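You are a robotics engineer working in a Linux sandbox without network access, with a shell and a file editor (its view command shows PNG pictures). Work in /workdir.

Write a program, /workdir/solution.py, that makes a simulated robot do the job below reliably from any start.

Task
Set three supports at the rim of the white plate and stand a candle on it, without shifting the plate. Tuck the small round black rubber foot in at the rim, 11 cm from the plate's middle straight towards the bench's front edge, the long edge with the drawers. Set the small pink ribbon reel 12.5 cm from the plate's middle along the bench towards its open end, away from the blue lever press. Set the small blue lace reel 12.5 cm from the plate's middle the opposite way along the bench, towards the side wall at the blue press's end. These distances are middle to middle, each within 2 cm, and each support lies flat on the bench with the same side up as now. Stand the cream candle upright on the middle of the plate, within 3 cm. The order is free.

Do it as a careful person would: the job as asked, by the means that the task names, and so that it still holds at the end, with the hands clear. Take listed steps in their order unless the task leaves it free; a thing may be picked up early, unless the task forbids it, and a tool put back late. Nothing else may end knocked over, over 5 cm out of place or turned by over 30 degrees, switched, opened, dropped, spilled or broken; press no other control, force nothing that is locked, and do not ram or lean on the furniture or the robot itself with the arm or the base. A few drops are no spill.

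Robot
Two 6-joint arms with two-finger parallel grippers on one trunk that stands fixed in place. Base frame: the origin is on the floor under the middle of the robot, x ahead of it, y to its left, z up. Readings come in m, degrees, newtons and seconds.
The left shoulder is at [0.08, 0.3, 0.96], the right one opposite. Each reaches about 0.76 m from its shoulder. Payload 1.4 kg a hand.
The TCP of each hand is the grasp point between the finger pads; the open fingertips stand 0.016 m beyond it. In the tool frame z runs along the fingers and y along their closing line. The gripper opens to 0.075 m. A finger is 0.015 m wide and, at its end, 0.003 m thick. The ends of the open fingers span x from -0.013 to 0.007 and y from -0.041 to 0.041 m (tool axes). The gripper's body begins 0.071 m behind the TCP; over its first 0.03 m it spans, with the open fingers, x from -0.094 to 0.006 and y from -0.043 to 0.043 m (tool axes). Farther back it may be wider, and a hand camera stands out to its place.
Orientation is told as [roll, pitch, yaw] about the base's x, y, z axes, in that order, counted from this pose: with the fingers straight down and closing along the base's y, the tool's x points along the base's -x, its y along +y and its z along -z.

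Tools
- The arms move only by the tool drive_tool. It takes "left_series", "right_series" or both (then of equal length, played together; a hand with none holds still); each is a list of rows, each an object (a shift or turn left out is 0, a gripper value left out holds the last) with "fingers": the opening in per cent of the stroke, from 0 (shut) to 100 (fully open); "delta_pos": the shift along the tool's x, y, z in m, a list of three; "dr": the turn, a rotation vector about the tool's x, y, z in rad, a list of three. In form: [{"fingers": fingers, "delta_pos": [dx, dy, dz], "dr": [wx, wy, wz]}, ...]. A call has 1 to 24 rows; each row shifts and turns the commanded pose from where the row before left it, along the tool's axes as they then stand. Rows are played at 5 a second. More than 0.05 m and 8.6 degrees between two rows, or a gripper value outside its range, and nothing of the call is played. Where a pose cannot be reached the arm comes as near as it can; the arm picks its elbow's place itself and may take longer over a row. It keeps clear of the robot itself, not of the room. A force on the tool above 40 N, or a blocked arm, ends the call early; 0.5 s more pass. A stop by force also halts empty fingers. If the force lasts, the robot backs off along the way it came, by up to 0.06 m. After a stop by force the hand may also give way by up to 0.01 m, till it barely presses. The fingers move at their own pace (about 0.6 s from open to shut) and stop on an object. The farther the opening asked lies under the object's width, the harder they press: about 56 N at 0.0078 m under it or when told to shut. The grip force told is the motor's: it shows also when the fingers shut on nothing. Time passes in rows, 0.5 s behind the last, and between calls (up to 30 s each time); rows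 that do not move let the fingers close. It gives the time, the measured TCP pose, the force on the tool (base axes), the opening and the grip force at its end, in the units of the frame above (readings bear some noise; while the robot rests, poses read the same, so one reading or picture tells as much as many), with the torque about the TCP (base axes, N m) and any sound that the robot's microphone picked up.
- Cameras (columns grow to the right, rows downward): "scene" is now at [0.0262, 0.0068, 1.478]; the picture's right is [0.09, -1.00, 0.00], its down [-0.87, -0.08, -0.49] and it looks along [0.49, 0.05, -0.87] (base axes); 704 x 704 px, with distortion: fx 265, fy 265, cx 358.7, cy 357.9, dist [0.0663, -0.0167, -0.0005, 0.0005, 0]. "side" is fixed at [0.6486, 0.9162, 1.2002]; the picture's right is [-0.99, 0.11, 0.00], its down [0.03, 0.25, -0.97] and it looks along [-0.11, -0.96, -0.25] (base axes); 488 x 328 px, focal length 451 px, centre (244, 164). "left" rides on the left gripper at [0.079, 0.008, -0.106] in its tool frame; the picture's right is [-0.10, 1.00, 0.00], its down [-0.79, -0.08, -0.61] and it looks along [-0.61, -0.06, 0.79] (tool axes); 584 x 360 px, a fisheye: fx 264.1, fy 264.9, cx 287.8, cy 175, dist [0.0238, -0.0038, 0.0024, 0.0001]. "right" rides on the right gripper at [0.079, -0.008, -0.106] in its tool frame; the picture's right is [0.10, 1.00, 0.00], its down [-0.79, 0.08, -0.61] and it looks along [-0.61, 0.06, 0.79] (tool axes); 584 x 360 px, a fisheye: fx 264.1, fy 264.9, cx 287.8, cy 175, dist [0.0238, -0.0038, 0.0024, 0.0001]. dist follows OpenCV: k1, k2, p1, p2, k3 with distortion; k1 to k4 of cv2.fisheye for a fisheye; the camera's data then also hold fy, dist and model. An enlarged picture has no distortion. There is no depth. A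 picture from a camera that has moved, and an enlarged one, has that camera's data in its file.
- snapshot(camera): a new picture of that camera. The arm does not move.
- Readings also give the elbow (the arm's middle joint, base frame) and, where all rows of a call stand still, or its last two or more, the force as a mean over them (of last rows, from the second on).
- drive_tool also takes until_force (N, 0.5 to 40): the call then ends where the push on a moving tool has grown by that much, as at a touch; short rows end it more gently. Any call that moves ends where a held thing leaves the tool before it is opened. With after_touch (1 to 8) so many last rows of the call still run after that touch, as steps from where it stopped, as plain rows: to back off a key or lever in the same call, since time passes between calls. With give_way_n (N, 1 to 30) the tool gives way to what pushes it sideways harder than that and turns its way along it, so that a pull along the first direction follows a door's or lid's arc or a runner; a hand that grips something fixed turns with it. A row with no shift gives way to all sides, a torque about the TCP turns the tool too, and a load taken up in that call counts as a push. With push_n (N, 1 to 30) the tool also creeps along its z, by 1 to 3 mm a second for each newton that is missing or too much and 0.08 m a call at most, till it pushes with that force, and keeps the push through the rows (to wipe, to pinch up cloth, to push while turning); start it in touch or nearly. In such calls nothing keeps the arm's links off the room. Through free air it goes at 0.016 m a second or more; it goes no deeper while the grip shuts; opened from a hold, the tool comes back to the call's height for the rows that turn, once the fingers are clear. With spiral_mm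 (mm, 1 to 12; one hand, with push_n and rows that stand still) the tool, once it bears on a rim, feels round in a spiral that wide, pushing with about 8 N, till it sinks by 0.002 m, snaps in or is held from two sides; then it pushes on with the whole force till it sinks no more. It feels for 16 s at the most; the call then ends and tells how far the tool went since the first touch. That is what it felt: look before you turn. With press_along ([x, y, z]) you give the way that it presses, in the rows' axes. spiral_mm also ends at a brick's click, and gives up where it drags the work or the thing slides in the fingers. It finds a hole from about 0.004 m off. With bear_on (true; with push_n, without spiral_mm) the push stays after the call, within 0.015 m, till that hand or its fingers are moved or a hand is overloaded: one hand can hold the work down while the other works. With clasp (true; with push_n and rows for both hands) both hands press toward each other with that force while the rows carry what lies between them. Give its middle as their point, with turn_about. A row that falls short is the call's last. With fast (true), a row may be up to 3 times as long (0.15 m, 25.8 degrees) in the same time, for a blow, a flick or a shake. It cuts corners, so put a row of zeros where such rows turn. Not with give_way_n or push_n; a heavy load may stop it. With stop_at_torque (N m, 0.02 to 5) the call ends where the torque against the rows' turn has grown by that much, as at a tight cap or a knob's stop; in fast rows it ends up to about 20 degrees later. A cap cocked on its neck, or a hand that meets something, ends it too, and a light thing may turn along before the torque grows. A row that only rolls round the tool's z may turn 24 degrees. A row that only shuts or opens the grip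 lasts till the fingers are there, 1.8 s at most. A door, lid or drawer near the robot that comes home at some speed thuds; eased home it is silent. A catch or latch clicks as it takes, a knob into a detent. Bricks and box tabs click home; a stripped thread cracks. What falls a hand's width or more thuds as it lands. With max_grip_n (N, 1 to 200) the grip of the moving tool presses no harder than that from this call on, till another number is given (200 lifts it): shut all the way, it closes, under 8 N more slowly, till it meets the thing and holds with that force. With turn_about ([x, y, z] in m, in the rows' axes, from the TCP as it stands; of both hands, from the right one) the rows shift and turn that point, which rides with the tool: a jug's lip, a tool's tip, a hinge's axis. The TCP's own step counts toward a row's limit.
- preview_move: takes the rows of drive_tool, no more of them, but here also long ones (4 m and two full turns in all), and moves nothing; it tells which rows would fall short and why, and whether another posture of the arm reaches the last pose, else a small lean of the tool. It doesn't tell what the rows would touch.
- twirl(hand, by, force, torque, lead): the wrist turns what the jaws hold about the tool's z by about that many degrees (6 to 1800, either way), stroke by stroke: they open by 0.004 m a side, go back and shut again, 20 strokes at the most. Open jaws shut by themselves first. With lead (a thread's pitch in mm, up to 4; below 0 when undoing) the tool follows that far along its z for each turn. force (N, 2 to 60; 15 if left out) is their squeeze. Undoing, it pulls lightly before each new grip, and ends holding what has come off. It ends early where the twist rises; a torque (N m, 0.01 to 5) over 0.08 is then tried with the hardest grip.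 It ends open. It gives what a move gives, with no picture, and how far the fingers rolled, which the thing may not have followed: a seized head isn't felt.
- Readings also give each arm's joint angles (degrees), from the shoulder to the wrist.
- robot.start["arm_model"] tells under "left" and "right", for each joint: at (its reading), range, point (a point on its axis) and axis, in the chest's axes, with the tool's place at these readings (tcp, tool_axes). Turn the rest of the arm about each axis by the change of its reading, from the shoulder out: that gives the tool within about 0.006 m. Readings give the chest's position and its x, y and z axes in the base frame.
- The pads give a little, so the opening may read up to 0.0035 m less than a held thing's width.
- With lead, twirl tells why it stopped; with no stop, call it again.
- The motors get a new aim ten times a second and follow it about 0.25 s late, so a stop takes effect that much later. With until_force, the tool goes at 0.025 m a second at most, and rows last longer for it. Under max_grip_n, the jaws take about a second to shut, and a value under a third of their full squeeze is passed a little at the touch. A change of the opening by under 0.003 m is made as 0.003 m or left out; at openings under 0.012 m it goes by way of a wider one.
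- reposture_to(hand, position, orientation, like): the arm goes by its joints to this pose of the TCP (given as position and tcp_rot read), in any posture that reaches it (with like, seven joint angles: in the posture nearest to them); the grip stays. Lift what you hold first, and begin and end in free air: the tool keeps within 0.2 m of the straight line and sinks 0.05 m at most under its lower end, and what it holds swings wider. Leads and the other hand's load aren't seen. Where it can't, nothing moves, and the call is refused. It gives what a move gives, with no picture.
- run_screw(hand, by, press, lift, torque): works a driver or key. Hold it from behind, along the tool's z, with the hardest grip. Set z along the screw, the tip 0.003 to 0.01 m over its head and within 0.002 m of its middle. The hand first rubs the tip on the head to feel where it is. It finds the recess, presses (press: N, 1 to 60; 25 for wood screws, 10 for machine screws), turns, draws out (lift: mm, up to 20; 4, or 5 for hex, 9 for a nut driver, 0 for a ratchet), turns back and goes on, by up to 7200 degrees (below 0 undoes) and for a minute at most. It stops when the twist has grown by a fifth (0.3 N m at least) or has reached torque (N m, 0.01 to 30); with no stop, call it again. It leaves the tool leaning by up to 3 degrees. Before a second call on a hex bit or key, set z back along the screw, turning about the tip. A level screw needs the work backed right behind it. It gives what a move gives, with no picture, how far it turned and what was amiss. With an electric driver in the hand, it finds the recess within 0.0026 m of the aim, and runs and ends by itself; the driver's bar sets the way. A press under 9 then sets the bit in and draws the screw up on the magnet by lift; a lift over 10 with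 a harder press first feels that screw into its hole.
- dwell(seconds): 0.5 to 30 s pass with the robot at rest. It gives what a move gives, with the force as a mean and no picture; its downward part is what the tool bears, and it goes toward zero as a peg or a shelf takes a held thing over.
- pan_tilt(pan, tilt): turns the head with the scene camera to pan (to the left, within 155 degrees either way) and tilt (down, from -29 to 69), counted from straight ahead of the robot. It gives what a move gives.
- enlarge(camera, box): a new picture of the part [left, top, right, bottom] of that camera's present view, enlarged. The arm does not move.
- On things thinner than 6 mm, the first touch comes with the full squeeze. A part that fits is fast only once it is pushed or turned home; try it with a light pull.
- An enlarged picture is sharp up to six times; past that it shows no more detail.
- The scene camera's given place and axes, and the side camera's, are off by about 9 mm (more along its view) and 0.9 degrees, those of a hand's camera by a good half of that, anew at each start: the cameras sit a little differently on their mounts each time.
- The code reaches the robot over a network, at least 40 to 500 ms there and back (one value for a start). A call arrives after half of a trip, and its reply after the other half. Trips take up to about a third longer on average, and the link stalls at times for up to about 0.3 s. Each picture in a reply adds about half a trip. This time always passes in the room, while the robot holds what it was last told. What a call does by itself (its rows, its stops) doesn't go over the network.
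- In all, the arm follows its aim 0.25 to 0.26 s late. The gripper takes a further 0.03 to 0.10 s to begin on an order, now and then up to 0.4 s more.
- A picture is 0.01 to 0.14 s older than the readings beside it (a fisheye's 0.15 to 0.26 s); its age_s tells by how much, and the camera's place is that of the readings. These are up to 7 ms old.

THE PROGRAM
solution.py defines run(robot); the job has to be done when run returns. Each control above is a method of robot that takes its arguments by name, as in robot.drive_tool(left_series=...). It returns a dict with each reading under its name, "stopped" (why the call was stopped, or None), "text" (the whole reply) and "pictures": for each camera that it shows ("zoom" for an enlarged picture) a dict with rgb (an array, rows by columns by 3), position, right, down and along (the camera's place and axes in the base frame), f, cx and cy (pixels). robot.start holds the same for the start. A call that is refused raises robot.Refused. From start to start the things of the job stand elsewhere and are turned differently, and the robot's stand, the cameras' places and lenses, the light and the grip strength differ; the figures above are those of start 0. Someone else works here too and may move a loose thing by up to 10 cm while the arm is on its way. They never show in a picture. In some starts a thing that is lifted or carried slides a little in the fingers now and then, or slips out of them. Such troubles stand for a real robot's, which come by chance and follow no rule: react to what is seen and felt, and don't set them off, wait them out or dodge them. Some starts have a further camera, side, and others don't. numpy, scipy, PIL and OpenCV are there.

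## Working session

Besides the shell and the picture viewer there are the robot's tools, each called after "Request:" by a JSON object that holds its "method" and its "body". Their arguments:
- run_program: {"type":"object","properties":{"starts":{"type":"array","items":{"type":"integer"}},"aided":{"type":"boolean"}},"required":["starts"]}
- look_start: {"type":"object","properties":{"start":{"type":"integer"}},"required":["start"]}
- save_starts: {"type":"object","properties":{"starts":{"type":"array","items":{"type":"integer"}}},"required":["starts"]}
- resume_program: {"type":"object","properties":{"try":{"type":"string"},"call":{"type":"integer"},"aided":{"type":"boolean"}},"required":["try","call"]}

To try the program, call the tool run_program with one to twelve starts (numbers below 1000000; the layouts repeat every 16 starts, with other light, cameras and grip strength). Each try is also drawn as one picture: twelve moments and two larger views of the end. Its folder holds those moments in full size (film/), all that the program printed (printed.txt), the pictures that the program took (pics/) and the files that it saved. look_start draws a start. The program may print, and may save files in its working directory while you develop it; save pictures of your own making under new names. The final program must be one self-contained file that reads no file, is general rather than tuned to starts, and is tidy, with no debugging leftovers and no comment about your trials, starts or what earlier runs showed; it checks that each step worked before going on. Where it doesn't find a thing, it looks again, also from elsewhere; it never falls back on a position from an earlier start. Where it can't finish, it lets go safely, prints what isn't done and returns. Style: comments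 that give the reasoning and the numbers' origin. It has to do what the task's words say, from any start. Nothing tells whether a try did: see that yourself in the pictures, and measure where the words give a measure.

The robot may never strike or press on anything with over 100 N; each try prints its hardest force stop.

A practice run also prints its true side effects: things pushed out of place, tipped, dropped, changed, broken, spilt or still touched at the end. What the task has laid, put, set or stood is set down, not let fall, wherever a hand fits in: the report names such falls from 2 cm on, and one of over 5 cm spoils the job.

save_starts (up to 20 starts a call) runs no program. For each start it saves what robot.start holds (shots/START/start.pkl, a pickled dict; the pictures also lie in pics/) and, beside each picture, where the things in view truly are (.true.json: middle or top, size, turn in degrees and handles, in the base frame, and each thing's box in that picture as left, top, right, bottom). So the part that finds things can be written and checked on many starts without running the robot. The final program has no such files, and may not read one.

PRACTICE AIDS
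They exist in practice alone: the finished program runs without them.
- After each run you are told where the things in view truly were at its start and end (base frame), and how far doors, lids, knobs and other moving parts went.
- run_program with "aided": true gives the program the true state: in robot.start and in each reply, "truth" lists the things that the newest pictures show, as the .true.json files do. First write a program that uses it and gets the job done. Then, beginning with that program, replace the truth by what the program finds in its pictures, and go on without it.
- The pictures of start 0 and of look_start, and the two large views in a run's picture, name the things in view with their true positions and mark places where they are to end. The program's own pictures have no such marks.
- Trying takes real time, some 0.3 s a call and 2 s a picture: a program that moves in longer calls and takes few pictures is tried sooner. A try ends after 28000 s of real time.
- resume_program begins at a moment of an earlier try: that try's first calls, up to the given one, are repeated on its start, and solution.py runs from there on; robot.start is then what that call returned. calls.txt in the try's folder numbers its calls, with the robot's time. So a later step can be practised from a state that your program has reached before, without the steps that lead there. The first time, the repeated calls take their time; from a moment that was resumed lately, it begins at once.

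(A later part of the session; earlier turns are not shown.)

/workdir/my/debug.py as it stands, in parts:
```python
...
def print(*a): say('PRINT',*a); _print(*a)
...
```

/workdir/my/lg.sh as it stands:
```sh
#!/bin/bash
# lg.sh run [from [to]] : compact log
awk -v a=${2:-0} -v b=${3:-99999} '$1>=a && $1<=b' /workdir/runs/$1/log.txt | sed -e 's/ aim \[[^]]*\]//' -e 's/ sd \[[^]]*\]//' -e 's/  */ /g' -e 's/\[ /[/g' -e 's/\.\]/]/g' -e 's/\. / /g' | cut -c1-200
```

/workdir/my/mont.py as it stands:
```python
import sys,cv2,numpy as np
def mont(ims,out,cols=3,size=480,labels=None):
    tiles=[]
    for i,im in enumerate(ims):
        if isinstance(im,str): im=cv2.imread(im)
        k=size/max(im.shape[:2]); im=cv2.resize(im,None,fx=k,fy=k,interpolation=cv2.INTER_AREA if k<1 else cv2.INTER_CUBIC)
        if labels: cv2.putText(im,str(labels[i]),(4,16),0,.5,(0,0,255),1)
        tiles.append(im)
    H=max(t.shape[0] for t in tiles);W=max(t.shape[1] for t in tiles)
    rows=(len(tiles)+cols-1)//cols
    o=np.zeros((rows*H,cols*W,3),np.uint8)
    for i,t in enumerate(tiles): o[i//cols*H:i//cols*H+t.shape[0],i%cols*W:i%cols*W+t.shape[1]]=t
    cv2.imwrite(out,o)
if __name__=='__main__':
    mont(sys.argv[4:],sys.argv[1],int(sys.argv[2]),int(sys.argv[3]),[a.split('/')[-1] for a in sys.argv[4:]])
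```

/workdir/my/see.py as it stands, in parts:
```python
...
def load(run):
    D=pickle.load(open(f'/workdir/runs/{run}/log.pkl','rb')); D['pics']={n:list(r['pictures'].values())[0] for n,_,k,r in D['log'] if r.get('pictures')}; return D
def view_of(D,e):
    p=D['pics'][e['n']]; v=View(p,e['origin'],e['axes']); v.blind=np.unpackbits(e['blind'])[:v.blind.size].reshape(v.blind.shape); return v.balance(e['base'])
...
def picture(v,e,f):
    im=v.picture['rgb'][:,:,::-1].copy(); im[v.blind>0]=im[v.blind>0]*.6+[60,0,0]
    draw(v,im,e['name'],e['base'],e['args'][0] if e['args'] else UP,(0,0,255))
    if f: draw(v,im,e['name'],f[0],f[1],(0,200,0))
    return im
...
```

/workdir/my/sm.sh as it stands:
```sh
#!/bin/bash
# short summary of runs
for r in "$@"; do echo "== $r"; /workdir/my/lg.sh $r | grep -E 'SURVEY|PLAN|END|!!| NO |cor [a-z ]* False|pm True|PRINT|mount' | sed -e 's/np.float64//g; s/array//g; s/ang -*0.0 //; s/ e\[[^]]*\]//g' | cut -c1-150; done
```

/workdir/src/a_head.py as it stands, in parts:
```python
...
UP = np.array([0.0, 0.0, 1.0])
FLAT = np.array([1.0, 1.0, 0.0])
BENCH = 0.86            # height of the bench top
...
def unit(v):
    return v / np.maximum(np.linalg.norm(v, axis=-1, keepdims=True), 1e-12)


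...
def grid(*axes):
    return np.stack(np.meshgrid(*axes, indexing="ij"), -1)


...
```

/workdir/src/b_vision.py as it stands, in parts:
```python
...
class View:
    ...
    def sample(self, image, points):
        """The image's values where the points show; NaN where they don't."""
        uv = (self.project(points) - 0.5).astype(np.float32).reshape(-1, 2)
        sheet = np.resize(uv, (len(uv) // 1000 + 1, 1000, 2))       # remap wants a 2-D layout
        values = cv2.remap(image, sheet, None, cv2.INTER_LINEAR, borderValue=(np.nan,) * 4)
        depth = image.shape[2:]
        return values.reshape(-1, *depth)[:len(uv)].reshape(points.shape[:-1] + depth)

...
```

Request:
{"method": "run_program", "body": {"starts": [2,12,14,15], "aided": true}}

```text
start 2: the program ran to its end; ended at 425 s after 303 calls; force stops 0; side effects: none; picture: runs/009_start2/film.png
truly, at the start (base frame, m): rubber foot middle [0.547, -0.365, 0.864], turned 90.0 degrees; bench front edge top [0.505, -0.332, 0.86], turned -90.0 degrees; ribbon reel middle [0.442, 0.273, 0.87], turned 168.0 degrees; bench top top [0.905, -0.332, 0.86], turned -90.0 degrees; lace reel middle [0.407, -0.152, 0.87], turned 50.0 degrees; candle middle [0.493, 0.368, 0.91], turned -170.0 degrees; plate middle [0.665, -0.051, 0.872], turned -90.0 degrees; battery tester test button middle [0.488, -0.555, 0.877], slid to -0.0 (shut 0.0, open 0.002); battery tester middle [0.503, -0.535, 0.902], turned -90.0 degrees; laundry soap bar middle [0.46, -0.395, 0.877], turned -90.0 degrees; battery tester contact arm middle [0.518, -0.5, 0.956], turned to 95.0 degrees (shut 0.0, open 95.0); left bench drawer middle [0.572, 0.174, 0.721], slid to 0.0 (shut 0.0, open 0.328); middle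 bench drawer middle [0.572, -0.332, 0.722], slid to 0.0 (shut 0.0, open 0.328); rolled socks middle [0.686, -0.62, 0.883]; checked tea towel middle [0.522, -0.852, 0.861], its own corners [[0.399, -0.726, 0.861], [0.395, -0.965, 0.861], [0.636, -0.972, 0.861], [0.641, -0.733, 0.861]], 100% lying open; rechargeable battery middle [0.708, -0.49, 0.871], turned -174.0 degrees
truly, at the end (base frame, m): rubber foot middle [0.548, -0.051, 0.864], turned 150.0 degrees; bench front edge top [0.505, -0.332, 0.86], turned -90.0 degrees; ribbon reel middle [0.667, 0.083, 0.87], turned 112.0 degrees; bench top top [0.905, -0.332, 0.86], turned -90.0 degrees; lace reel middle [0.665, -0.187, 0.87], turned 44.0 degrees; candle middle [0.664, -0.052, 0.915], turned 127.0 degrees; plate middle [0.665, -0.051, 0.872], turned -90.0 degrees; battery tester test button middle [0.488, -0.555, 0.877], slid to -0.0 (shut 0.0, open 0.002); battery tester contact arm middle [0.518, -0.5, 0.956], turned to 95.0 degrees (shut 0.0, open 95.0); battery tester middle [0.503, -0.535, 0.902], turned -90.0 degrees; laundry soap bar middle [0.46, -0.395, 0.877], turned -90.0 degrees; checked tea towel middle [0.522, -0.852, 0.861], its own corners [[0.399, -0.726, 0.861], [0.395, -0.965, 0.861], [0.636, -0.972, 0.861], [0.641, -0.733, 0.861]], 100% lying open; rolled socks middle [0.686, -0.62, 0.883]
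truly, parts that move: battery tester test button slides from 0 (shut) to 2 (open) mm: -0 at the start, -0 to -0 on the way, -0 at the end; battery tester contact arm turns from 0 (shut) to 95 (open) degrees: 95 at the start, 95 to 95 on the way, 95 at the end; left bench drawer slides from 0 (shut) to 328 (open) mm: 0 at the start, 0 to 0 on the way, 0 at the end; middle bench drawer slides from 0 (shut) to 328 (open) mm: 0 at the start, 0 to 0 on the way, 0 at the end; wind-up lantern power switch slides from 0 (shut) to 12 (open) mm: -0 at the start, -0 to -0 on the way, -0 at the end; kitchen scale tare button slides from 0 (shut) to 2 (open) mm: -0 at the start, -0 to -0 on the way, -0 at the end; clothes peg jaw turns from 0 (shut) to 17 (open) degrees: -0 at the start, -0 to -0 on the way, -0 at the end
Setback: the candle is not where it was.
Setback: the candle is not where it was.

start 12: the program ran to its end; ended at 292 s after 243 calls; force stops 0; side effects: none; picture: runs/009_start12/film.png
truly, at the start (base frame, m): rubber foot middle [0.547, -0.267, 0.864], turned 38.0 degrees; bench front edge top [0.505, -0.332, 0.86], turned -90.0 degrees; ribbon reel middle [0.55, 0.136, 0.87], turned 121.0 degrees; bench top top [0.905, -0.332, 0.86], turned -90.0 degrees; lace reel middle [0.483, -0.384, 0.87], turned -4.0 degrees; candle middle [0.547, 0.339, 0.91], turned -106.0 degrees; plate middle [0.666, -0.109, 0.872], turned -90.0 degrees; laundry soap bar middle [0.432, -0.47, 0.877], turned -90.0 degrees; battery tester test button middle [0.46, -0.63, 0.877], slid to -0.0 (shut 0.0, open 0.002); battery tester middle [0.475, -0.61, 0.902], turned -90.0 degrees; battery tester contact arm middle [0.49, -0.575, 0.956], turned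 to 95.0 degrees (shut 0.0, open 95.0); left bench drawer middle [0.572, 0.174, 0.721], slid to 0.0 (shut 0.0, open 0.328); checked tea towel middle [0.522, -0.852, 0.861], its own corners [[0.399, -0.726, 0.861], [0.395, -0.965, 0.861], [0.636, -0.972, 0.861], [0.641, -0.733, 0.861]], 100% lying open; middle bench drawer middle [0.572, -0.332, 0.722], slid to 0.0 (shut 0.0, open 0.328); rolled socks middle [0.686, -0.62, 0.883]; rechargeable battery middle [0.708, -0.49, 0.871], turned -174.0 degrees
truly, at the end (base frame, m): rubber foot middle [0.547, -0.107, 0.864], turned 32.0 degrees; bench front edge top [0.505, -0.332, 0.86], turned -90.0 degrees; ribbon reel middle [0.667, 0.024, 0.87], turned 104.0 degrees; bench top top [0.905, -0.332, 0.86], turned -90.0 degrees; lace reel middle [0.671, -0.242, 0.87], turned 60.0 degrees; candle middle [0.664, -0.111, 0.915], turned -163.0 degrees; plate middle [0.666, -0.109, 0.872], turned -90.0 degrees; battery tester contact arm middle [0.49, -0.575, 0.956], turned to 95.0 degrees (shut 0.0, open 95.0); battery tester test button middle [0.46, -0.63, 0.877], slid to -0.0 (shut 0.0, open 0.002); battery tester middle [0.475, -0.61, 0.902], turned -90.0 degrees; laundry soap bar middle [0.432, -0.47, 0.877], turned -90.0 degrees; checked tea towel middle [0.522, -0.852, 0.861], its own corners [[0.399, -0.726, 0.861], [0.395, -0.965, 0.861], [0.636, -0.972, 0.861], [0.641, -0.733, 0.861]], 100% lying open; rolled socks middle [0.686, -0.62, 0.883]
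truly, parts that move: battery tester test button slides from 0 (shut) to 2 (open) mm: -0 at the start, -0 to -0 on the way, -0 at the end; battery tester contact arm turns from 0 (shut) to 95 (open) degrees: 95 at the start, 95 to 95 on the way, 95 at the end; left bench drawer slides from 0 (shut) to 328 (open) mm: 0 at the start, 0 to 0 on the way, 0 at the end; middle bench drawer slides from 0 (shut) to 328 (open) mm: 0 at the start, 0 to 0 on the way, 0 at the end; right bench drawer slides from 0 (shut) to 328 (open) mm: 0 at the start, 0 to 0 on the way, 0 at the end; kitchen scale tare button slides from 0 (shut) to 2 (open) mm: -0 at the start, -0 to -0 on the way, -0 at the end; clothes peg jaw turns from 0 (shut) to 17 (open) degrees: -0 at the start, -0 to -0 on the way, -0 at the end; clothes peg jaw turns from 0 (shut) to 17 (open) degrees: -0 at the start, -0 to -0 on the way, -0 at the end

start 14: the program ran to its end; ended at 248 s after 209 calls; force stops 0; side effects: none; picture: runs/009_start14/film.png
truly, at the start (base frame, m): rubber foot middle [0.542, -0.352, 0.864], turned 88.0 degrees; bench front edge top [0.455, -0.332, 0.86], turned -90.0 degrees; ribbon reel middle [0.45, 0.26, 0.87], turned 111.0 degrees; bench top top [0.855, -0.332, 0.86], turned -90.0 degrees; lace reel middle [0.474, -0.325, 0.87], turned -117.0 degrees; candle middle [0.504, 0.433, 0.91], turned 147.0 degrees; plate middle [0.639, -0.007, 0.872], turned -90.0 degrees; laundry soap bar middle [0.41, -0.35, 0.877], turned -90.0 degrees; battery tester contact arm middle [0.468, -0.455, 0.956], turned to 95.0 degrees (shut 0.0, open 95.0); left bench drawer middle [0.522, 0.174, 0.721], slid to 0.0 (shut 0.0, open 0.328); battery tester test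 button middle [0.438, -0.51, 0.877], slid to -0.0 (shut 0.0, open 0.002); battery tester middle [0.453, -0.49, 0.902], turned -90.0 degrees; middle bench drawer middle [0.522, -0.332, 0.722], slid to 0.0 (shut 0.0, open 0.328); rechargeable battery middle [0.663, -0.406, 0.871], turned 17.0 degrees; rechargeable battery middle [0.676, -0.448, 0.871], turned -76.0 degrees; rechargeable battery middle [0.658, -0.49, 0.871], turned -174.0 degrees
truly, at the end (base frame, m): rubber foot middle [0.542, -0.352, 0.864], turned 88.0 degrees; bench front edge top [0.455, -0.332, 0.86], turned -90.0 degrees; ribbon reel middle [0.45, 0.26, 0.87], turned 111.0 degrees; bench top top [0.855, -0.332, 0.86], turned -90.0 degrees; lace reel middle [0.474, -0.325, 0.87], turned -117.0 degrees; candle middle [0.504, 0.433, 0.91], turned 147.0 degrees; plate middle [0.639, -0.007, 0.872], turned -90.0 degrees; battery tester contact arm middle [0.468, -0.455, 0.956], turned to 95.0 degrees (shut 0.0, open 95.0); battery tester test button middle [0.438, -0.51, 0.877], slid to -0.0 (shut 0.0, open 0.002); battery tester middle [0.453, -0.49, 0.902], turned -90.0 degrees; laundry soap bar middle [0.41, -0.35, 0.877], turned -90.0 degrees; checked tea towel middle [0.472, -0.852, 0.861], its own corners [[0.349, -0.726, 0.861], [0.345, -0.965, 0.861], [0.586, -0.972, 0.861], [0.591, -0.733, 0.861]], 100% lying open; rolled socks middle [0.636, -0.62, 0.883]; rechargeable battery middle [0.658, -0.49, 0.871], turned -174.0 degrees; press stud middle [0.64, -0.758, 0.866], turned -90.0 degrees; rechargeable battery middle [0.676, -0.448, 0.871], turned -76.0 degrees
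truly, parts that move: battery tester contact arm turns from 0 (shut) to 95 (open) degrees: 95 at the start, 95 to 95 on the way, 95 at the end; left bench drawer slides from 0 (shut) to 328 (open) mm: 0 at the start, 0 to 0 on the way, 0 at the end; battery tester test button slides from 0 (shut) to 2 (open) mm: -0 at the start, -0 to -0 on the way, -0 at the end; middle bench drawer slides from 0 (shut) to 328 (open) mm: 0 at the start, 0 to 0 on the way, 0 at the end; wind-up lantern power switch slides from 0 (shut) to 12 (open) mm: -0 at the start, -0 to -0 on the way, -0 at the end
Setback: the candle is not where it was.
Setback: the candle is not where it was.
Setback: the candle is not where it was.
Setback: the candle is not where it was.
Setback: the candle is not where it was.
Setback: the candle is not where it was.
Setback: the candle is not where it was.
Setback: the candle is not where it was.
Setback: the candle is not where it was.
Not done: the candle is not seen in its place.
Not done: the ribbon reel is not seen in its place.
Not done: the lace reel is not seen in its place.
Not done: the rubber foot is not seen in its place.

start 15: the program ran to its end; ended at 286 s after 280 calls; force stops 0; side effects: none; picture: runs/009_start15/film.png
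truly, at the start (base frame, m): rubber foot middle [0.537, -0.34, 0.864], turned -90.0 degrees; bench front edge top [0.455, -0.382, 0.86], turned -90.0 degrees; ribbon reel middle [0.481, 0.13, 0.87], turned -143.0 degrees; bench top top [0.855, -0.382, 0.86], turned -90.0 degrees; lace reel middle [0.371, -0.18, 0.87], turned -176.0 degrees; candle middle [0.548, 0.214, 0.91], turned -56.0 degrees; plate middle [0.633, -0.133, 0.872], turned -90.0 degrees; battery tester test button middle [0.438, -0.606, 0.877], slid to -0.0 (shut 0.0, open 0.002); battery tester middle [0.453, -0.586, 0.902], turned -90.0 degrees; laundry soap bar middle [0.41, -0.446, 0.877], turned -90.0 degrees; battery tester contact arm middle [0.468, -0.551, 0.956], turned to 95.0 degrees (shut 0.0, open 95.0); left bench drawer middle [0.522, 0.124, 0.721], slid to 0.0 (shut 0.0, open 0.328); middle bench drawer middle [0.522, -0.382, 0.722], slid to 0.0 (shut 0.0, open 0.328); rolled socks middle [0.636, -0.67, 0.883]; rechargeable battery middle [0.658, -0.54, 0.871], turned -174.0 degrees; checked tea towel middle [0.472, -0.902, 0.861], its own corners [[0.349, -0.776, 0.861], [0.345, -1.015, 0.861], [0.586, -1.022, 0.861], [0.591, -0.783, 0.861]], 100% lying open
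truly, at the end (base frame, m): rubber foot middle [0.517, -0.13, 0.864], turned -80.0 degrees; bench front edge top [0.455, -0.382, 0.86], turned -90.0 degrees; ribbon reel middle [0.628, 0.001, 0.87], turned -164.0 degrees; bench top top [0.855, -0.382, 0.86], turned -90.0 degrees; lace reel middle [0.625, -0.264, 0.87], turned -115.0 degrees; candle middle [0.63, -0.131, 0.915], turned -88.0 degrees; plate middle [0.633, -0.133, 0.872], turned -90.0 degrees; battery tester contact arm middle [0.468, -0.551, 0.956], turned to 95.0 degrees (shut 0.0, open 95.0); battery tester test button middle [0.438, -0.606, 0.877], slid to -0.0 (shut 0.0, open 0.002); battery tester middle [0.453, -0.586, 0.902], turned -90.0 degrees; laundry soap bar middle [0.41, -0.446, 0.877], turned -90.0 degrees; rolled socks middle [0.636, -0.67, 0.883]; rechargeable battery middle [0.658, -0.54, 0.871], turned -174.0 degrees; checked tea towel middle [0.472, -0.902, 0.861], its own corners [[0.349, -0.776, 0.861], [0.345, -1.015, 0.861], [0.586, -1.022, 0.861], [0.591, -0.783, 0.861]], 100% lying open; rechargeable battery middle [0.663, -0.456, 0.871], turned 17.0 degrees; rechargeable battery middle [0.676, -0.498, 0.871], turned -76.0 degrees
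truly, parts that move: battery tester test button slides from 0 (shut) to 2 (open) mm: -0 at the start, -0 to -0 on the way, -0 at the end; battery tester contact arm turns from 0 (shut) to 95 (open) degrees: 95 at the start, 95 to 95 on the way, 95 at the end; left bench drawer slides from 0 (shut) to 328 (open) mm: 0 at the start, 0 to 0 on the way, 0 at the end; middle bench drawer slides from 0 (shut) to 328 (open) mm: 0 at the start, 0 to 0 on the way, 0 at the end; kitchen scale tare button slides from 0 (shut) to 2 (open) mm: -0 at the start, -0 to -0 on the way, -0 at the end; clothes peg jaw turns from 0 (shut) to 17 (open) degrees: -0 at the start, -0 to -0 on the way, -0 at the end; clothes peg jaw turns from 0 (shut) to 17 (open) degrees: -0 at the start, -0 to -0 on the way, -0 at the end; wind-up lantern power switch slides from 0 (shut) to 12 (open) mm: -0 at the start, -0 to -0 on the way, -0 at the end
Setback: right arm: stopped in row 2 (right hand): the held thing left the tool; the commanded pose is now the measured one.
```

```bash
cd /workdir && my/sm.sh 009_start2 009_start15; my/sm.sh 009_start14 | head -16; my/sm.sh 009_start12 | grep -E 'mount|END'; my/lg.sh 009_start14 50 75 | grep -E 'see|cor'
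```

```text
== 009_start2
 11.2 #9 SURVEY [639 -37] cand [-167 424] ribb [-218 202] lace [-256 22] rubb [-8 -314]
 34.0 mount left [-0.3 3.2 5.3] xxxxxxxx
 58.7 mount right [4.2 2.3 -6.8] xxxxxxxx
 63.9 PLAN candle 2.1 left ('pick 0.4', ([36., 68]), 0.075) ('end 0.3', (-30.0)) 0.1s
 77.4 #49 see candle NO score -1.00
 77.4 PRINT Setback: the candle is not where it was.
 88.2 #59 SURVEY [635 -41] cand [-168 423] ribb [-218 202] lace [-255 22] rubb [-7 -314]
 88.2 PLAN candle 2.2 left ('pick 0.5', ([35., 68]), 0.075) ('end 0.3', (-31.0)) 0.1s
 115.7 #76 see candle NO score 0.98 seen 0.83 agree 1.00 d [0.1 -0.1 0.6] lean [0.6 -0 ]
 115.7 PRINT Setback: the candle is not where it was.
 126.7 #86 SURVEY [644 -33] cand [-167 424] ribb [-219 203] lace [-257 22] rubb [-9 -313]
 126.7 PLAN candle 2.3 left ('pick 0.4', ([36., 68]), 0.075) ('end 0.6', (-30.0)) 0.1s
 158.6 #105 see candle NO score 0.93 seen 0.58 agree 1.00 d [-0.1 1.2 -1 ] lean [0.3 -2.3]
 214.1 #153 SURVEY [644 -33] cand [1 -1] ribb [-219 203] lace [-257 22] rubb [-9 -313]
 214.1 PLAN ribbon reel 10.7 left ('pick 0.7', ([23., 47]), 0.059) ('end 9.7', (-35.0)) 0.1s
 278.4 #199 SURVEY [644 -33] cand [0 -1] ribb [6 10] lace [-257 23] rubb [-9 -313]
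 278.4 PLAN lace reel 9.3 right ('pick 0.8', ([51., 47]), 0.059) ('end 8.1', (45.0)) 0.2s
 349.4 #251 SURVEY [644 -33] cand [1 -1] ribb [6 10] lace [1 -12] rubb [-9 -313]
 349.4 PLAN rubber foot 9.9 right ('pick 2.1', ([-62., 41]), 0.049) ('end 7.7', (-2.0)) 0.2s
 422.4 #303 SURVEY [644 -33] cand [1 -1] ribb [6 10] lace [1 -12] rubb [-5 -0]
 422.4 END calls 303 real 688
== 009_start15
 9.8 #9 SURVEY [621 -139] cand [-84 347] ribb [-150 138] lace [-260 77] rubb [17 -209]
 26.9 mount left [-4.1 -4.8 5.4] xxxxxx-x
 45.6 mount right [-3 0.3 7.3] xxxxxxxx
 49.0 PLAN candle 3.0 right ('pick 1.3', ([39., 71]), 0.075) ('end 0.0', (16.0)) 0.2s
 69.8 !! 57 drive_tool stopped in row 2 (right hand): the held thing left the tool; the commanded pose is now the measured one []
 69.8 PRINT Setback: right arm: stopped in row 2 (right hand): the held thing left the tool; the commanded pose is now the measured one.
 81.2 #67 SURVEY [624 -139] cand [-89 342] ribb [-150 137] lace [-260 77] rubb [17 -209]
 81.2 PLAN candle 2.8 right ('pick 1.0', ([47., 71]), 0.075) ('end 0.0', (16.0)) 0.1s
 119.2 #110 see candle NO score 0.89 seen 0.55 agree 1.00 d [-1.2 -0.4 15.4] lean [0.5 0.2]
 141.9 #138 SURVEY [624 -139] cand [-2 2] ribb [-151 138] lace [-260 77] rubb [17 -209]
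 141.9 PLAN ribbon reel 9.4 left ('pick 0.3', ([-23., 47]), 0.059) ('end 8.7', (-44.0)) 0.2s
 189.3 #183 SURVEY [624 -139] cand [-2 2] ribb [-4 9] lace [-260 77] rubb [17 -209]
 189.3 PLAN lace reel 7.4 right ('pick 0.7', ([-12., 44]), 0.059) ('end 6.6', (59.0)) 0.2s
 236.6 #229 SURVEY [624 -139] cand [-2 2] ribb [-4 9] lace [-5 -7] rubb [17 -209]
 236.6 PLAN rubber foot 8.2 right ('pick 0.0', ([-6., 41]), 0.049) ('end 8.1', (4.0)) 0.3s
 285.9 #280 SURVEY [624 -139] cand [-2 2] ribb [-4 9] lace [-5 -7] rubb [-4 2]
 285.9 END calls 280 real 509
== 009_start14
 10.7 #9 SURVEY [623 -10] ang -0.5 cand [-128 444] ribb [-184 146] lace [-165 -193] rubb [11 -346]
 26.6 mount left [-5.7 2.3 4.4] xxxxxxxx
 45.0 mount right [-1.9 -4.3 -1 ] xxxxxxxx
 49.1 PLAN candle 0.7 left ('pick 0.0', ([17., 62]), 0.075) ('end 0.0', (-29.0)) 0.1s
 60.8 #49 see candle NO score 0.83 seen 0.77 agree 0.97 d [3.1 -10.2 -21.2] lean [-0.7 -0.7]
 60.8 PRINT Setback: the candle is not where it was.
 69.0 #59 SURVEY [623 -13] ang -0.5 cand [-128 443] ribb [-185 146] lace [-164 -193] rubb [12 -346]
 69.0 PLAN candle 0.7 left ('pick 0.0', ([17., 62]), 0.075) ('end 0.0', (-29.0)) 0.1s
 83.1 #68 see candle NO score -1.00
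 83.1 PRINT Setback: the candle is not where it was.
 91.6 #78 SURVEY [625 -7] ang -0.5 cand [-127 444] ribb [-184 146] lace [-165 -192] rubb [11 -345]
 91.6 PLAN candle 0.7 left ('pick 0.0', ([17., 62]), 0.075) ('end 0.0', (-29.0)) 0.1s
 105.8 #87 see candle NO score -1.00
 105.8 PRINT Setback: the candle is not where it was.
 114.3 #97 SURVEY [623 -10] ang -0.5 cand [-128 444] ribb [-185 145] lace [-165 -193] rubb [11 -346]
 28.3 mount left [-9.1 7.6 8.8] xxxxxxxx
 48.2 mount right [2.6 2 3.6] xxxxxxxx
 290.2 END calls 243 real 532
 54.8 #44 see plate OK score 1.00 seen 0.69 agree 1.00 d [-0.2 -8.5 -5.3] lean [0.1 0.3]
 54.8 cor plate True miss [0.2 8.5 5.3] [0.3 -0.1] shift [-16.6 -5.4 14.7] twist [1 -5.2 4.7]
 60.8 #49 see candle NO score 0.83 seen 0.77 agree 0.97 d [3.1 -10.2 -21.2] lean [-0.7 -0.7]
```

```bash
cd /workdir && python3 my/see.py 009_start2 49 76 105 009_start14 49 68 009_start15 110; my/lg.sh 009_start15 62 135 | grep -v -E 'pm|SURVEY' | cut -c1-140 | grep -v -E '^ *(7[2-9]|8|9[0-6])'
```

```text
009_start2 49 candle None
009_start2 76 candle None
009_start2 105 candle None
009_start14 49 candle None
009_start14 68 candle None
009_start15 110 candle None
 62.1 #51 mv r [498 176 959] [39 71] err [-0.5 0.4 0.2] [-0.2 -0.1 -0.3] F [-2.0, -1.2, 0.5] w 75.0 st 0.0
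 62.1 #52 see candle OK score 0.86 seen 0.80 agree 1.00 d [-1.3 -1.9 0.5] lean [0.6 -0.1]
 62.1 cor candle True miss [1.3 1.9 -0.5] [-0.1 -0.6] shift [-13.4 -9.5 -5.7] twist [-3.1 -0.6 -1.9]
 63.8 #53 mv r [535 206 943] [39 71] err [0 0.4 0.3] [0 0.1 -0.1] F [-7.7, -8.0, -0.8] w 75.0 st 0.5
 63.8 #54 see candle OK score 0.78 seen 0.80 agree 1.00 d [-0.4 -0.2 -0.4] lean [-0 -0.5]
 63.8 cor candle True miss [0.4 0.2 0.4] [-0.5 0 ] shift [-13 -9.1 -5.4] twist [-3.1 -0.5 -2 ]
 66.9 ROUTE hold [76.9 0 28.1] end [0 0 0] [16 71] h 0.040 len 0.36/0.36 5
 68.2 #56 mv r [536 207 982] [39 71] err [-2.4 -2.8 -17.3] [-2.3 1.9 0.1] F [-7.9, -8.6, -4.4] w 47.5 st 2.8
 69.8 !! 57 drive_tool stopped in row 2 (right hand): the held thing left the tool; the commanded pose is now the measured one []
 69.8 PRINT Setback: right arm: stopped in row 2 (right hand): the held thing left the tool; the commanded pose is now the measured one.
 69.8 CLEAR
 98.1 #80 mv r [534 201 943] [47 71] err [-0.4 0.2 0.3] [-0.3 0.2 0 ] F [-8.3, -7.7, -1.0] w 75.0 st 0.0
 98.1 #81 see candle OK score 0.80 seen 0.83 agree 1.00 d [2.5 1.2 2.2] lean [0.5 0.4]
 98.1 cor candle True miss [-2.5 -1.2 -2.2] [0.4 -0.5] shift [-10.8 -8.7 -4.9] twist [-3 0.2 -2.3]
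 99.0 #82 mv r [534 201 943] [47 71] err [1.2 -1 -0.5] [0.1 -0.1 -0.2] F [-10.8, -10.5, -1.5] w 75.0 st 0.0
 99.7 #83 mv r [534 201 943] [47 71] err [0.9 -0.3 0.6] [0.2 -0.2 -0.2] F [-2.4, -2.4, 0.1] w 75.0 st 0.0
 102.5 ROUTE hold [78.2 0 29 ] end [0 0 0] [16 71] h 0.040 len 0.35/0.35 5
 103.8 #85 mv r [534 201 983] [47 71] err [-3.3 -4.9 -31 ] [-2.8 2.7 -0 ] F [4.3, 5.1, -2.7] w 46.2 st 0.2
 105.0 #86 mv r [534 201 983] [47 71] err [-0.1 0.3 -11 ] [-1.1 0.9 -0.1] F [-3.0, -3.6, -3.3] w 46.2 st 0.2
 105.0 #87 see candle OK score 0.82 seen 0.55 agree 1.00 d [-0.4 0.3 -0.7] lean [0.1 -0.7]
 107.0 #89 mv r [556 116 983] [39 71] err [-1.7 2.5 5.7] [-0.1 -0.3 0.7] F [7.2, 6.6, -0.5] w 46.2 st 0.0
 107.8 #90 mv r [556 116 983] [39 71] err [-0.3 0.1 4.8] [0.2 -0.4 -0.2] F [5.0, 4.1, -0.5] w 46.2 st 0.0
 107.8 #91 see candle OK score 0.80 seen 0.56 agree 0.98 d [-0.4 0.3 -2.4] lean [-2.7 -3.8]
 109.8 #93 mv r [578 31 983] [31 71] err [-0.2 2 -3.4] [-0.2 0.2 -0.1] F [2.7, 3.1, -2.0] w 46.2 st 0.0
 110.6 #94 mv r [578 31 983] [31 71] err [0.8 0.7 0.2] [0 -0 -0.1] F [3.5, 2.3, -2.9] w 46.2 st 0.0
 110.6 #95 see candle OK score 0.81 seen 0.54 agree 1.00 d [0 0.6 -2.1] lean [-3.2 -4 ]
 112.6 #97 mv r [600 -54 983] [24 71] err [-1.1 -0.4 -0.1] [0.1 0.1 0 ] F [0.9, -0.4, -3.6] w 46.2 st 0.0
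 112.6 #98 see candle OK score 0.81 seen 0.55 agree 1.00 d [0.3 0.1 -1.4] lean [-2.5 -2.7]
 114.7 #100 mv r [622 -139 983] [16 71] err [2.3 -1.3 0.3] [0.2 0.1 -0 ] F [2.7, 1.5, -1.2] w 46.2 st 0.0
 115.5 #101 mv r [622 -139 983] [16 71] err [0.2 -1.5 -0 ] [0.1 0.2 -0.1] F [7.3, 3.0, -1.4] w 46.2 st 0.0
 115.5 #102 see candle OK score 0.88 seen 0.59 agree 0.88 d [0.4 0.3 -14.7] lean [-0.6 -0.3]
 115.5 ROUTE hold [92 0.2 34.2] end [0 0 0] [16 71] h 0.040 len 0.00/0.00 3
 116.6 #104 mv r [622 -141 998] [16 71] err [-0.6 -0.5 -5.3] [0 -0.2 0 ] F [-0.7, -0.5, -5.1] w 46.2 st 0.0
 117.3 #105 mv r [622 -141 998] [16 71] err [-0.5 0.1 1.4] [0 -0.3 0 ] F [-1.6, 0.0, -5.2] w 46.2 st 0.0
 117.3 #106 see candle OK score 0.91 seen 0.60 agree 0.92 d [-0.9 -0 -1.4] lean [0.1 -0 ]
 118.4 #108 mv r [622 -140 998] [16 71] err [-0.9 0.4 1.5] [-0.1 0.1 -0 ] F [-0.5, -0.3, -3.3] w 46.2 st 0.0
 119.2 #109 mv r [622 -140 998] [16 71] err [-0.4 -0.8 1.6] [-0 -0 -0] F [-0.2, 0.0, -3.4] w 46.2 st 0.0
 119.2 #110 see candle NO score 0.89 seen 0.55 agree 1.00 d [-1.2 -0.4 15.4] lean [0.5 0.2]
 120.2 #112 mv r [622 -140 998] [16 71] err [-0.3 -0.6 1.9] [-0 -0 -0.1] F [0.4, 0.0, -2.3] w 46.2 st 0.0
 121.0 #113 mv r [622 -140 998] [16 71] err [-0.4 -0.1 1.9] [-0 -0 0] F [0.5, -0.7, -0.6] w 46.2 st 0.0
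 121.0 #114 see candle OK score 0.90 seen 0.60 agree 0.90 d [-1.2 -0.2 -1.9] lean [0.3 0.1]
 121.0 DOWN cost 0.0 open 0.075 hold [92 0.2 34.2]
 122.6 #116 mv r [622 -140 971] [16 71] err [2.4 0.4 14.5] [0.3 -1.2 -0.1] F [0.0, 0.5, 0.4] w 46.2 st 0.0
 123.6 #117 mv r [622 -140 971] [16 71] err [0.8 1 1.6] [0.2 -0.4 -0 ] F [0.6, 1.0, 0.4] w 46.2 st 0.0
 124.3 #118 mv r [622 -140 971] [16 71] err [-0.3 -0 -1.4] [-0 -0.1 -0.1] F [0.6, 0.9, 0.3] w 46.2 st 0.0
 125.1 #119 mv r [622 -140 968] [16 71] err [-0 -0.1 1.1] [0.2 0 0.4] F [-1.9, -0.2, -0.4] w 46.2 st 0.0
 125.9 #120 mv r [622 -140 967] [16 71] err [-0.3 0.2 0 ] [-0.1 0.2 -0.1] F [-0.1, -0.8, -0.9] w 46.2 st 0.0
 126.7 #121 mv r [622 -140 965] [16 71] err [-0.3 0.1 0.9] [-0.2 0.3 -0.2] F [0.6, -0.7, 0.6] w 46.2 st 0.0
 127.4 #122 mv r [622 -140 964] [16 71] err [0.2 0.2 -2.6] [0 -0.1 -0.1] F [1.5, 0.3, 1.8] w 46.2 st 0.0
 128.2 #123 mv r [622 -140 959] [16 71] err [-0.5 0.1 0.4] [0.2 0 0.3] F [-0.3, 0.2, 0.4] w 46.2 st 0.0
 129.0 #124 mv r [622 -140 957] [16 71] err [-0.7 0.6 -0.4] [-0 0.2 0.2] F [-0.5, 0.5, 1.0] w 46.2 st 0.0
 129.7 #125 mv r [622 -140 955] [16 71] err [0.6 0.1 -0.4] [-0 -0.1 -0.2] F [-0.9, -0.3, 0.7] w 46.2 st 0.0
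 130.5 #126 mv r [622 -140 953] [16 71] err [-0.1 -0.1 0.8] [-0 -0.2 -0.2] F [0.8, 0.3, 0.7] w 46.2 st 0.0
 131.3 #127 mv r [622 -140 951] [16 71] err [-0.6 -0.2 0.8] [0.1 -0.1 0.3] F [-0.8, 0.0, -0.7] w 46.2 st 0.0
 132.0 #128 mv r [622 -140 950] [16 71] err [-0.6 0.1 1.9] [-0 -0.1 -0.1] F [-4.2, -2.2, 0.2] w 46.2 st 0.0
 132.8 #129 mv r [621 -140 954] [16 71] err [0 -0.1 -1.8] [-0 -0 0.1] F [-3.7, -1.6, -0.9] w 46.2 st 0.0
```

View /workdir/my/m.png

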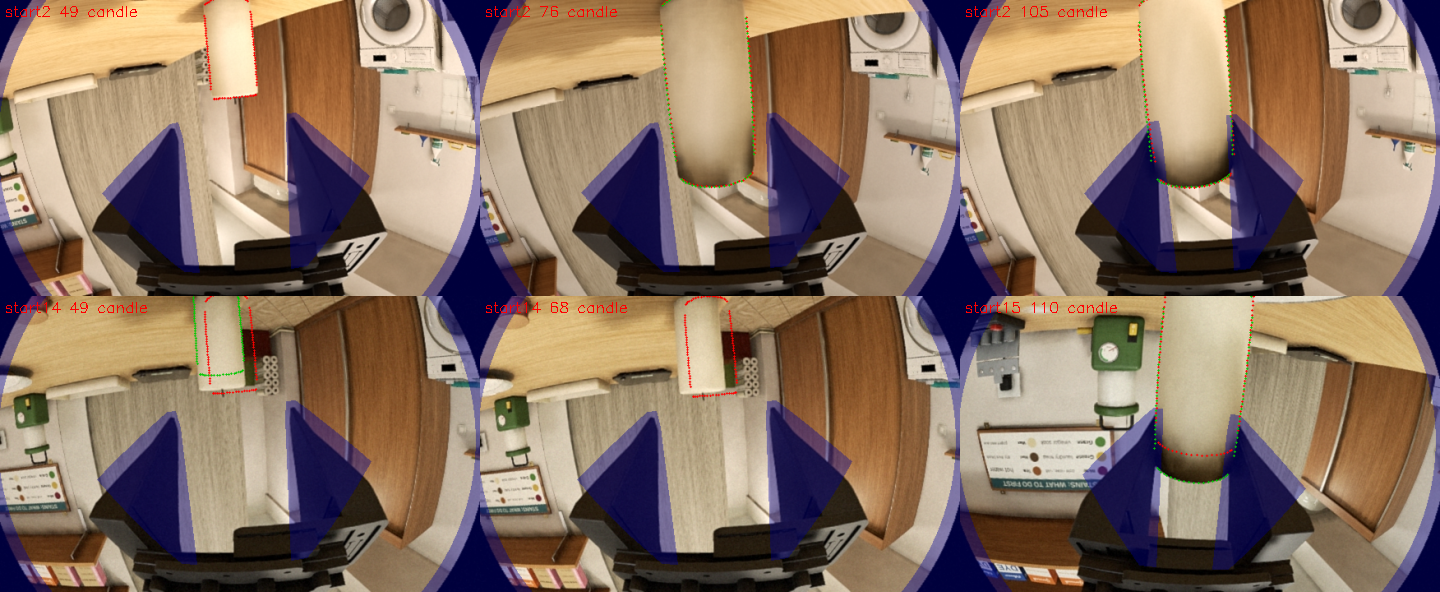

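```bash
cd /workdir && cat > my/t8.py <<'EOF'
import sys; sys.path.insert(0,'/workdir/my')
from see import *
np.set_printoptions(precision=2)
mix=np.float32([[1/3,1/3,1/3],[1,-1,0],[-.5,-.5,1]]).T
for run,ns,end in (('009_start2',(49,76,105),.44),('009_start14',(49,68),.44),('009_start15',(102,110),.39)):
    D=load(run); side={n:k['camera'] for n,_,k,r in D['log'] if 'camera' in k}; out={'left':[],'right':[]}
    for e in D['seen']:
        v=view_of(D,e); log=np.log(cv2.GaussianBlur(v.picture['rgb'].astype(np.float32),(0,0),.7)+10); log[v.blind>0]=np.nan
        st=np.linspace(-.2,.2,81); P=e['base']*FLAT+grid(st,st,[BENCH]).reshape(-1,3); R=[]
        for Q in (P,P[(P[:,1]<end-.03)&(P[:,0]>.41)]):
            w=v.sample(log,Q); w=w[np.isfinite(w[:,0])]; y=w@[.5,.5,-1]; R.append(np.median(w[y>=np.median(y)],0)@mix if len(w) else np.zeros(3))
        out[side[e['n']]].append(R[1])
        if e['n'] in ns:
            b=e['fit'][0] if e['fit'] and e['n'] not in(49,) else e['base']; ax=UP
            t=unit(np.cross(np.cross(ax,v.origin-b),ax)); line=b+.024*t+np.arange(.026,.091,.004)[:,None]*ax; c=v.sample(v.colour,line)
            print(run,e['n'],'ref',R[0],'onbench',R[1],'blue',v.sample(v.blue,line)[[1,7]],'red',np.nanmax(abs(c[:,1])).round(2),'rough',np.linalg.norm(np.diff(c,2,axis=0),axis=-1)[[0,5,10,11,12,13,14]])
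    for s in out: a=np.array(out[s]); len(a) and print('  ',s,a[0],'range',a.min(0),a.max(0))
EOF
python3 my/t8.py
```

```text
009_start2 49 ref [ 5.02  0.26 -0.6 ] onbench [ 5.3   0.19 -0.48] blue [0.37 0.42] red 0.31 rough [0.07 0.02 0.01 0.01 0.01 0.02 0.04]
009_start2 76 ref [ 4.9   0.26 -0.57] onbench [ 4.96  0.24 -0.55] blue [0.27 0.34] red 0.2 rough [0.04 0.03 0.02 0.02 0.02 0.07 0.05]
009_start2 105 ref [ 4.95  0.27 -0.61] onbench [ 5.01  0.26 -0.58] blue [0.37 0.38] red 0.23 rough [0.03 0.01 0.02 0.06 0.04 0.03 0.01]
   left [ 5.01  0.26 -0.6 ] range [ 4.74  0.18 -0.6 ] [ 5.3   0.26 -0.48]
   right [ 5.01  0.16 -0.5 ] range [ 4.59  0.12 -0.56] [ 5.19  0.23 -0.43]
009_start14 49 ref [ 4.63  0.24 -0.57] onbench [ 5.08  0.17 -0.51] blue [0.3  0.35] red 0.3 rough [0.05 0.03 0.12 0.07 0.02 0.02 0.04]
009_start14 68 ref [ 4.6   0.27 -0.56] onbench [ 5.13  0.17 -0.51] blue [0.29 0.33] red 0.39 rough [0.03 0.07 0.05 0.01 0.02 0.06 0.06]
   left [ 4.99  0.23 -0.59] range [ 4.97  0.17 -0.59] [ 5.17  0.23 -0.51]
   right [ 5.01  0.17 -0.51] range [ 5.01  0.17 -0.51] [ 5.01  0.17 -0.51]
009_start15 102 ref [ 5.19  0.15 -0.45] onbench [ 5.19  0.15 -0.45] blue [0.31 0.26] red 0.13 rough [0.01 0.01 0.02 0.02 0.03 0.06 0.03]
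009_start15 110 ref [ 5.11  0.17 -0.5 ] onbench [ 5.11  0.17 -0.5 ] blue [0.31 0.31] red 0.14 rough [0.01 0.02 0.04 0.03 0.01 0.09 0.04]
   left [ 4.91  0.17 -0.48] range [ 4.64  0.14 -0.48] [ 4.98  0.19 -0.45]
   right [ 4.94  0.21 -0.55] range [ 4.75  0.14 -0.57] [ 5.25  0.26 -0.44]
```

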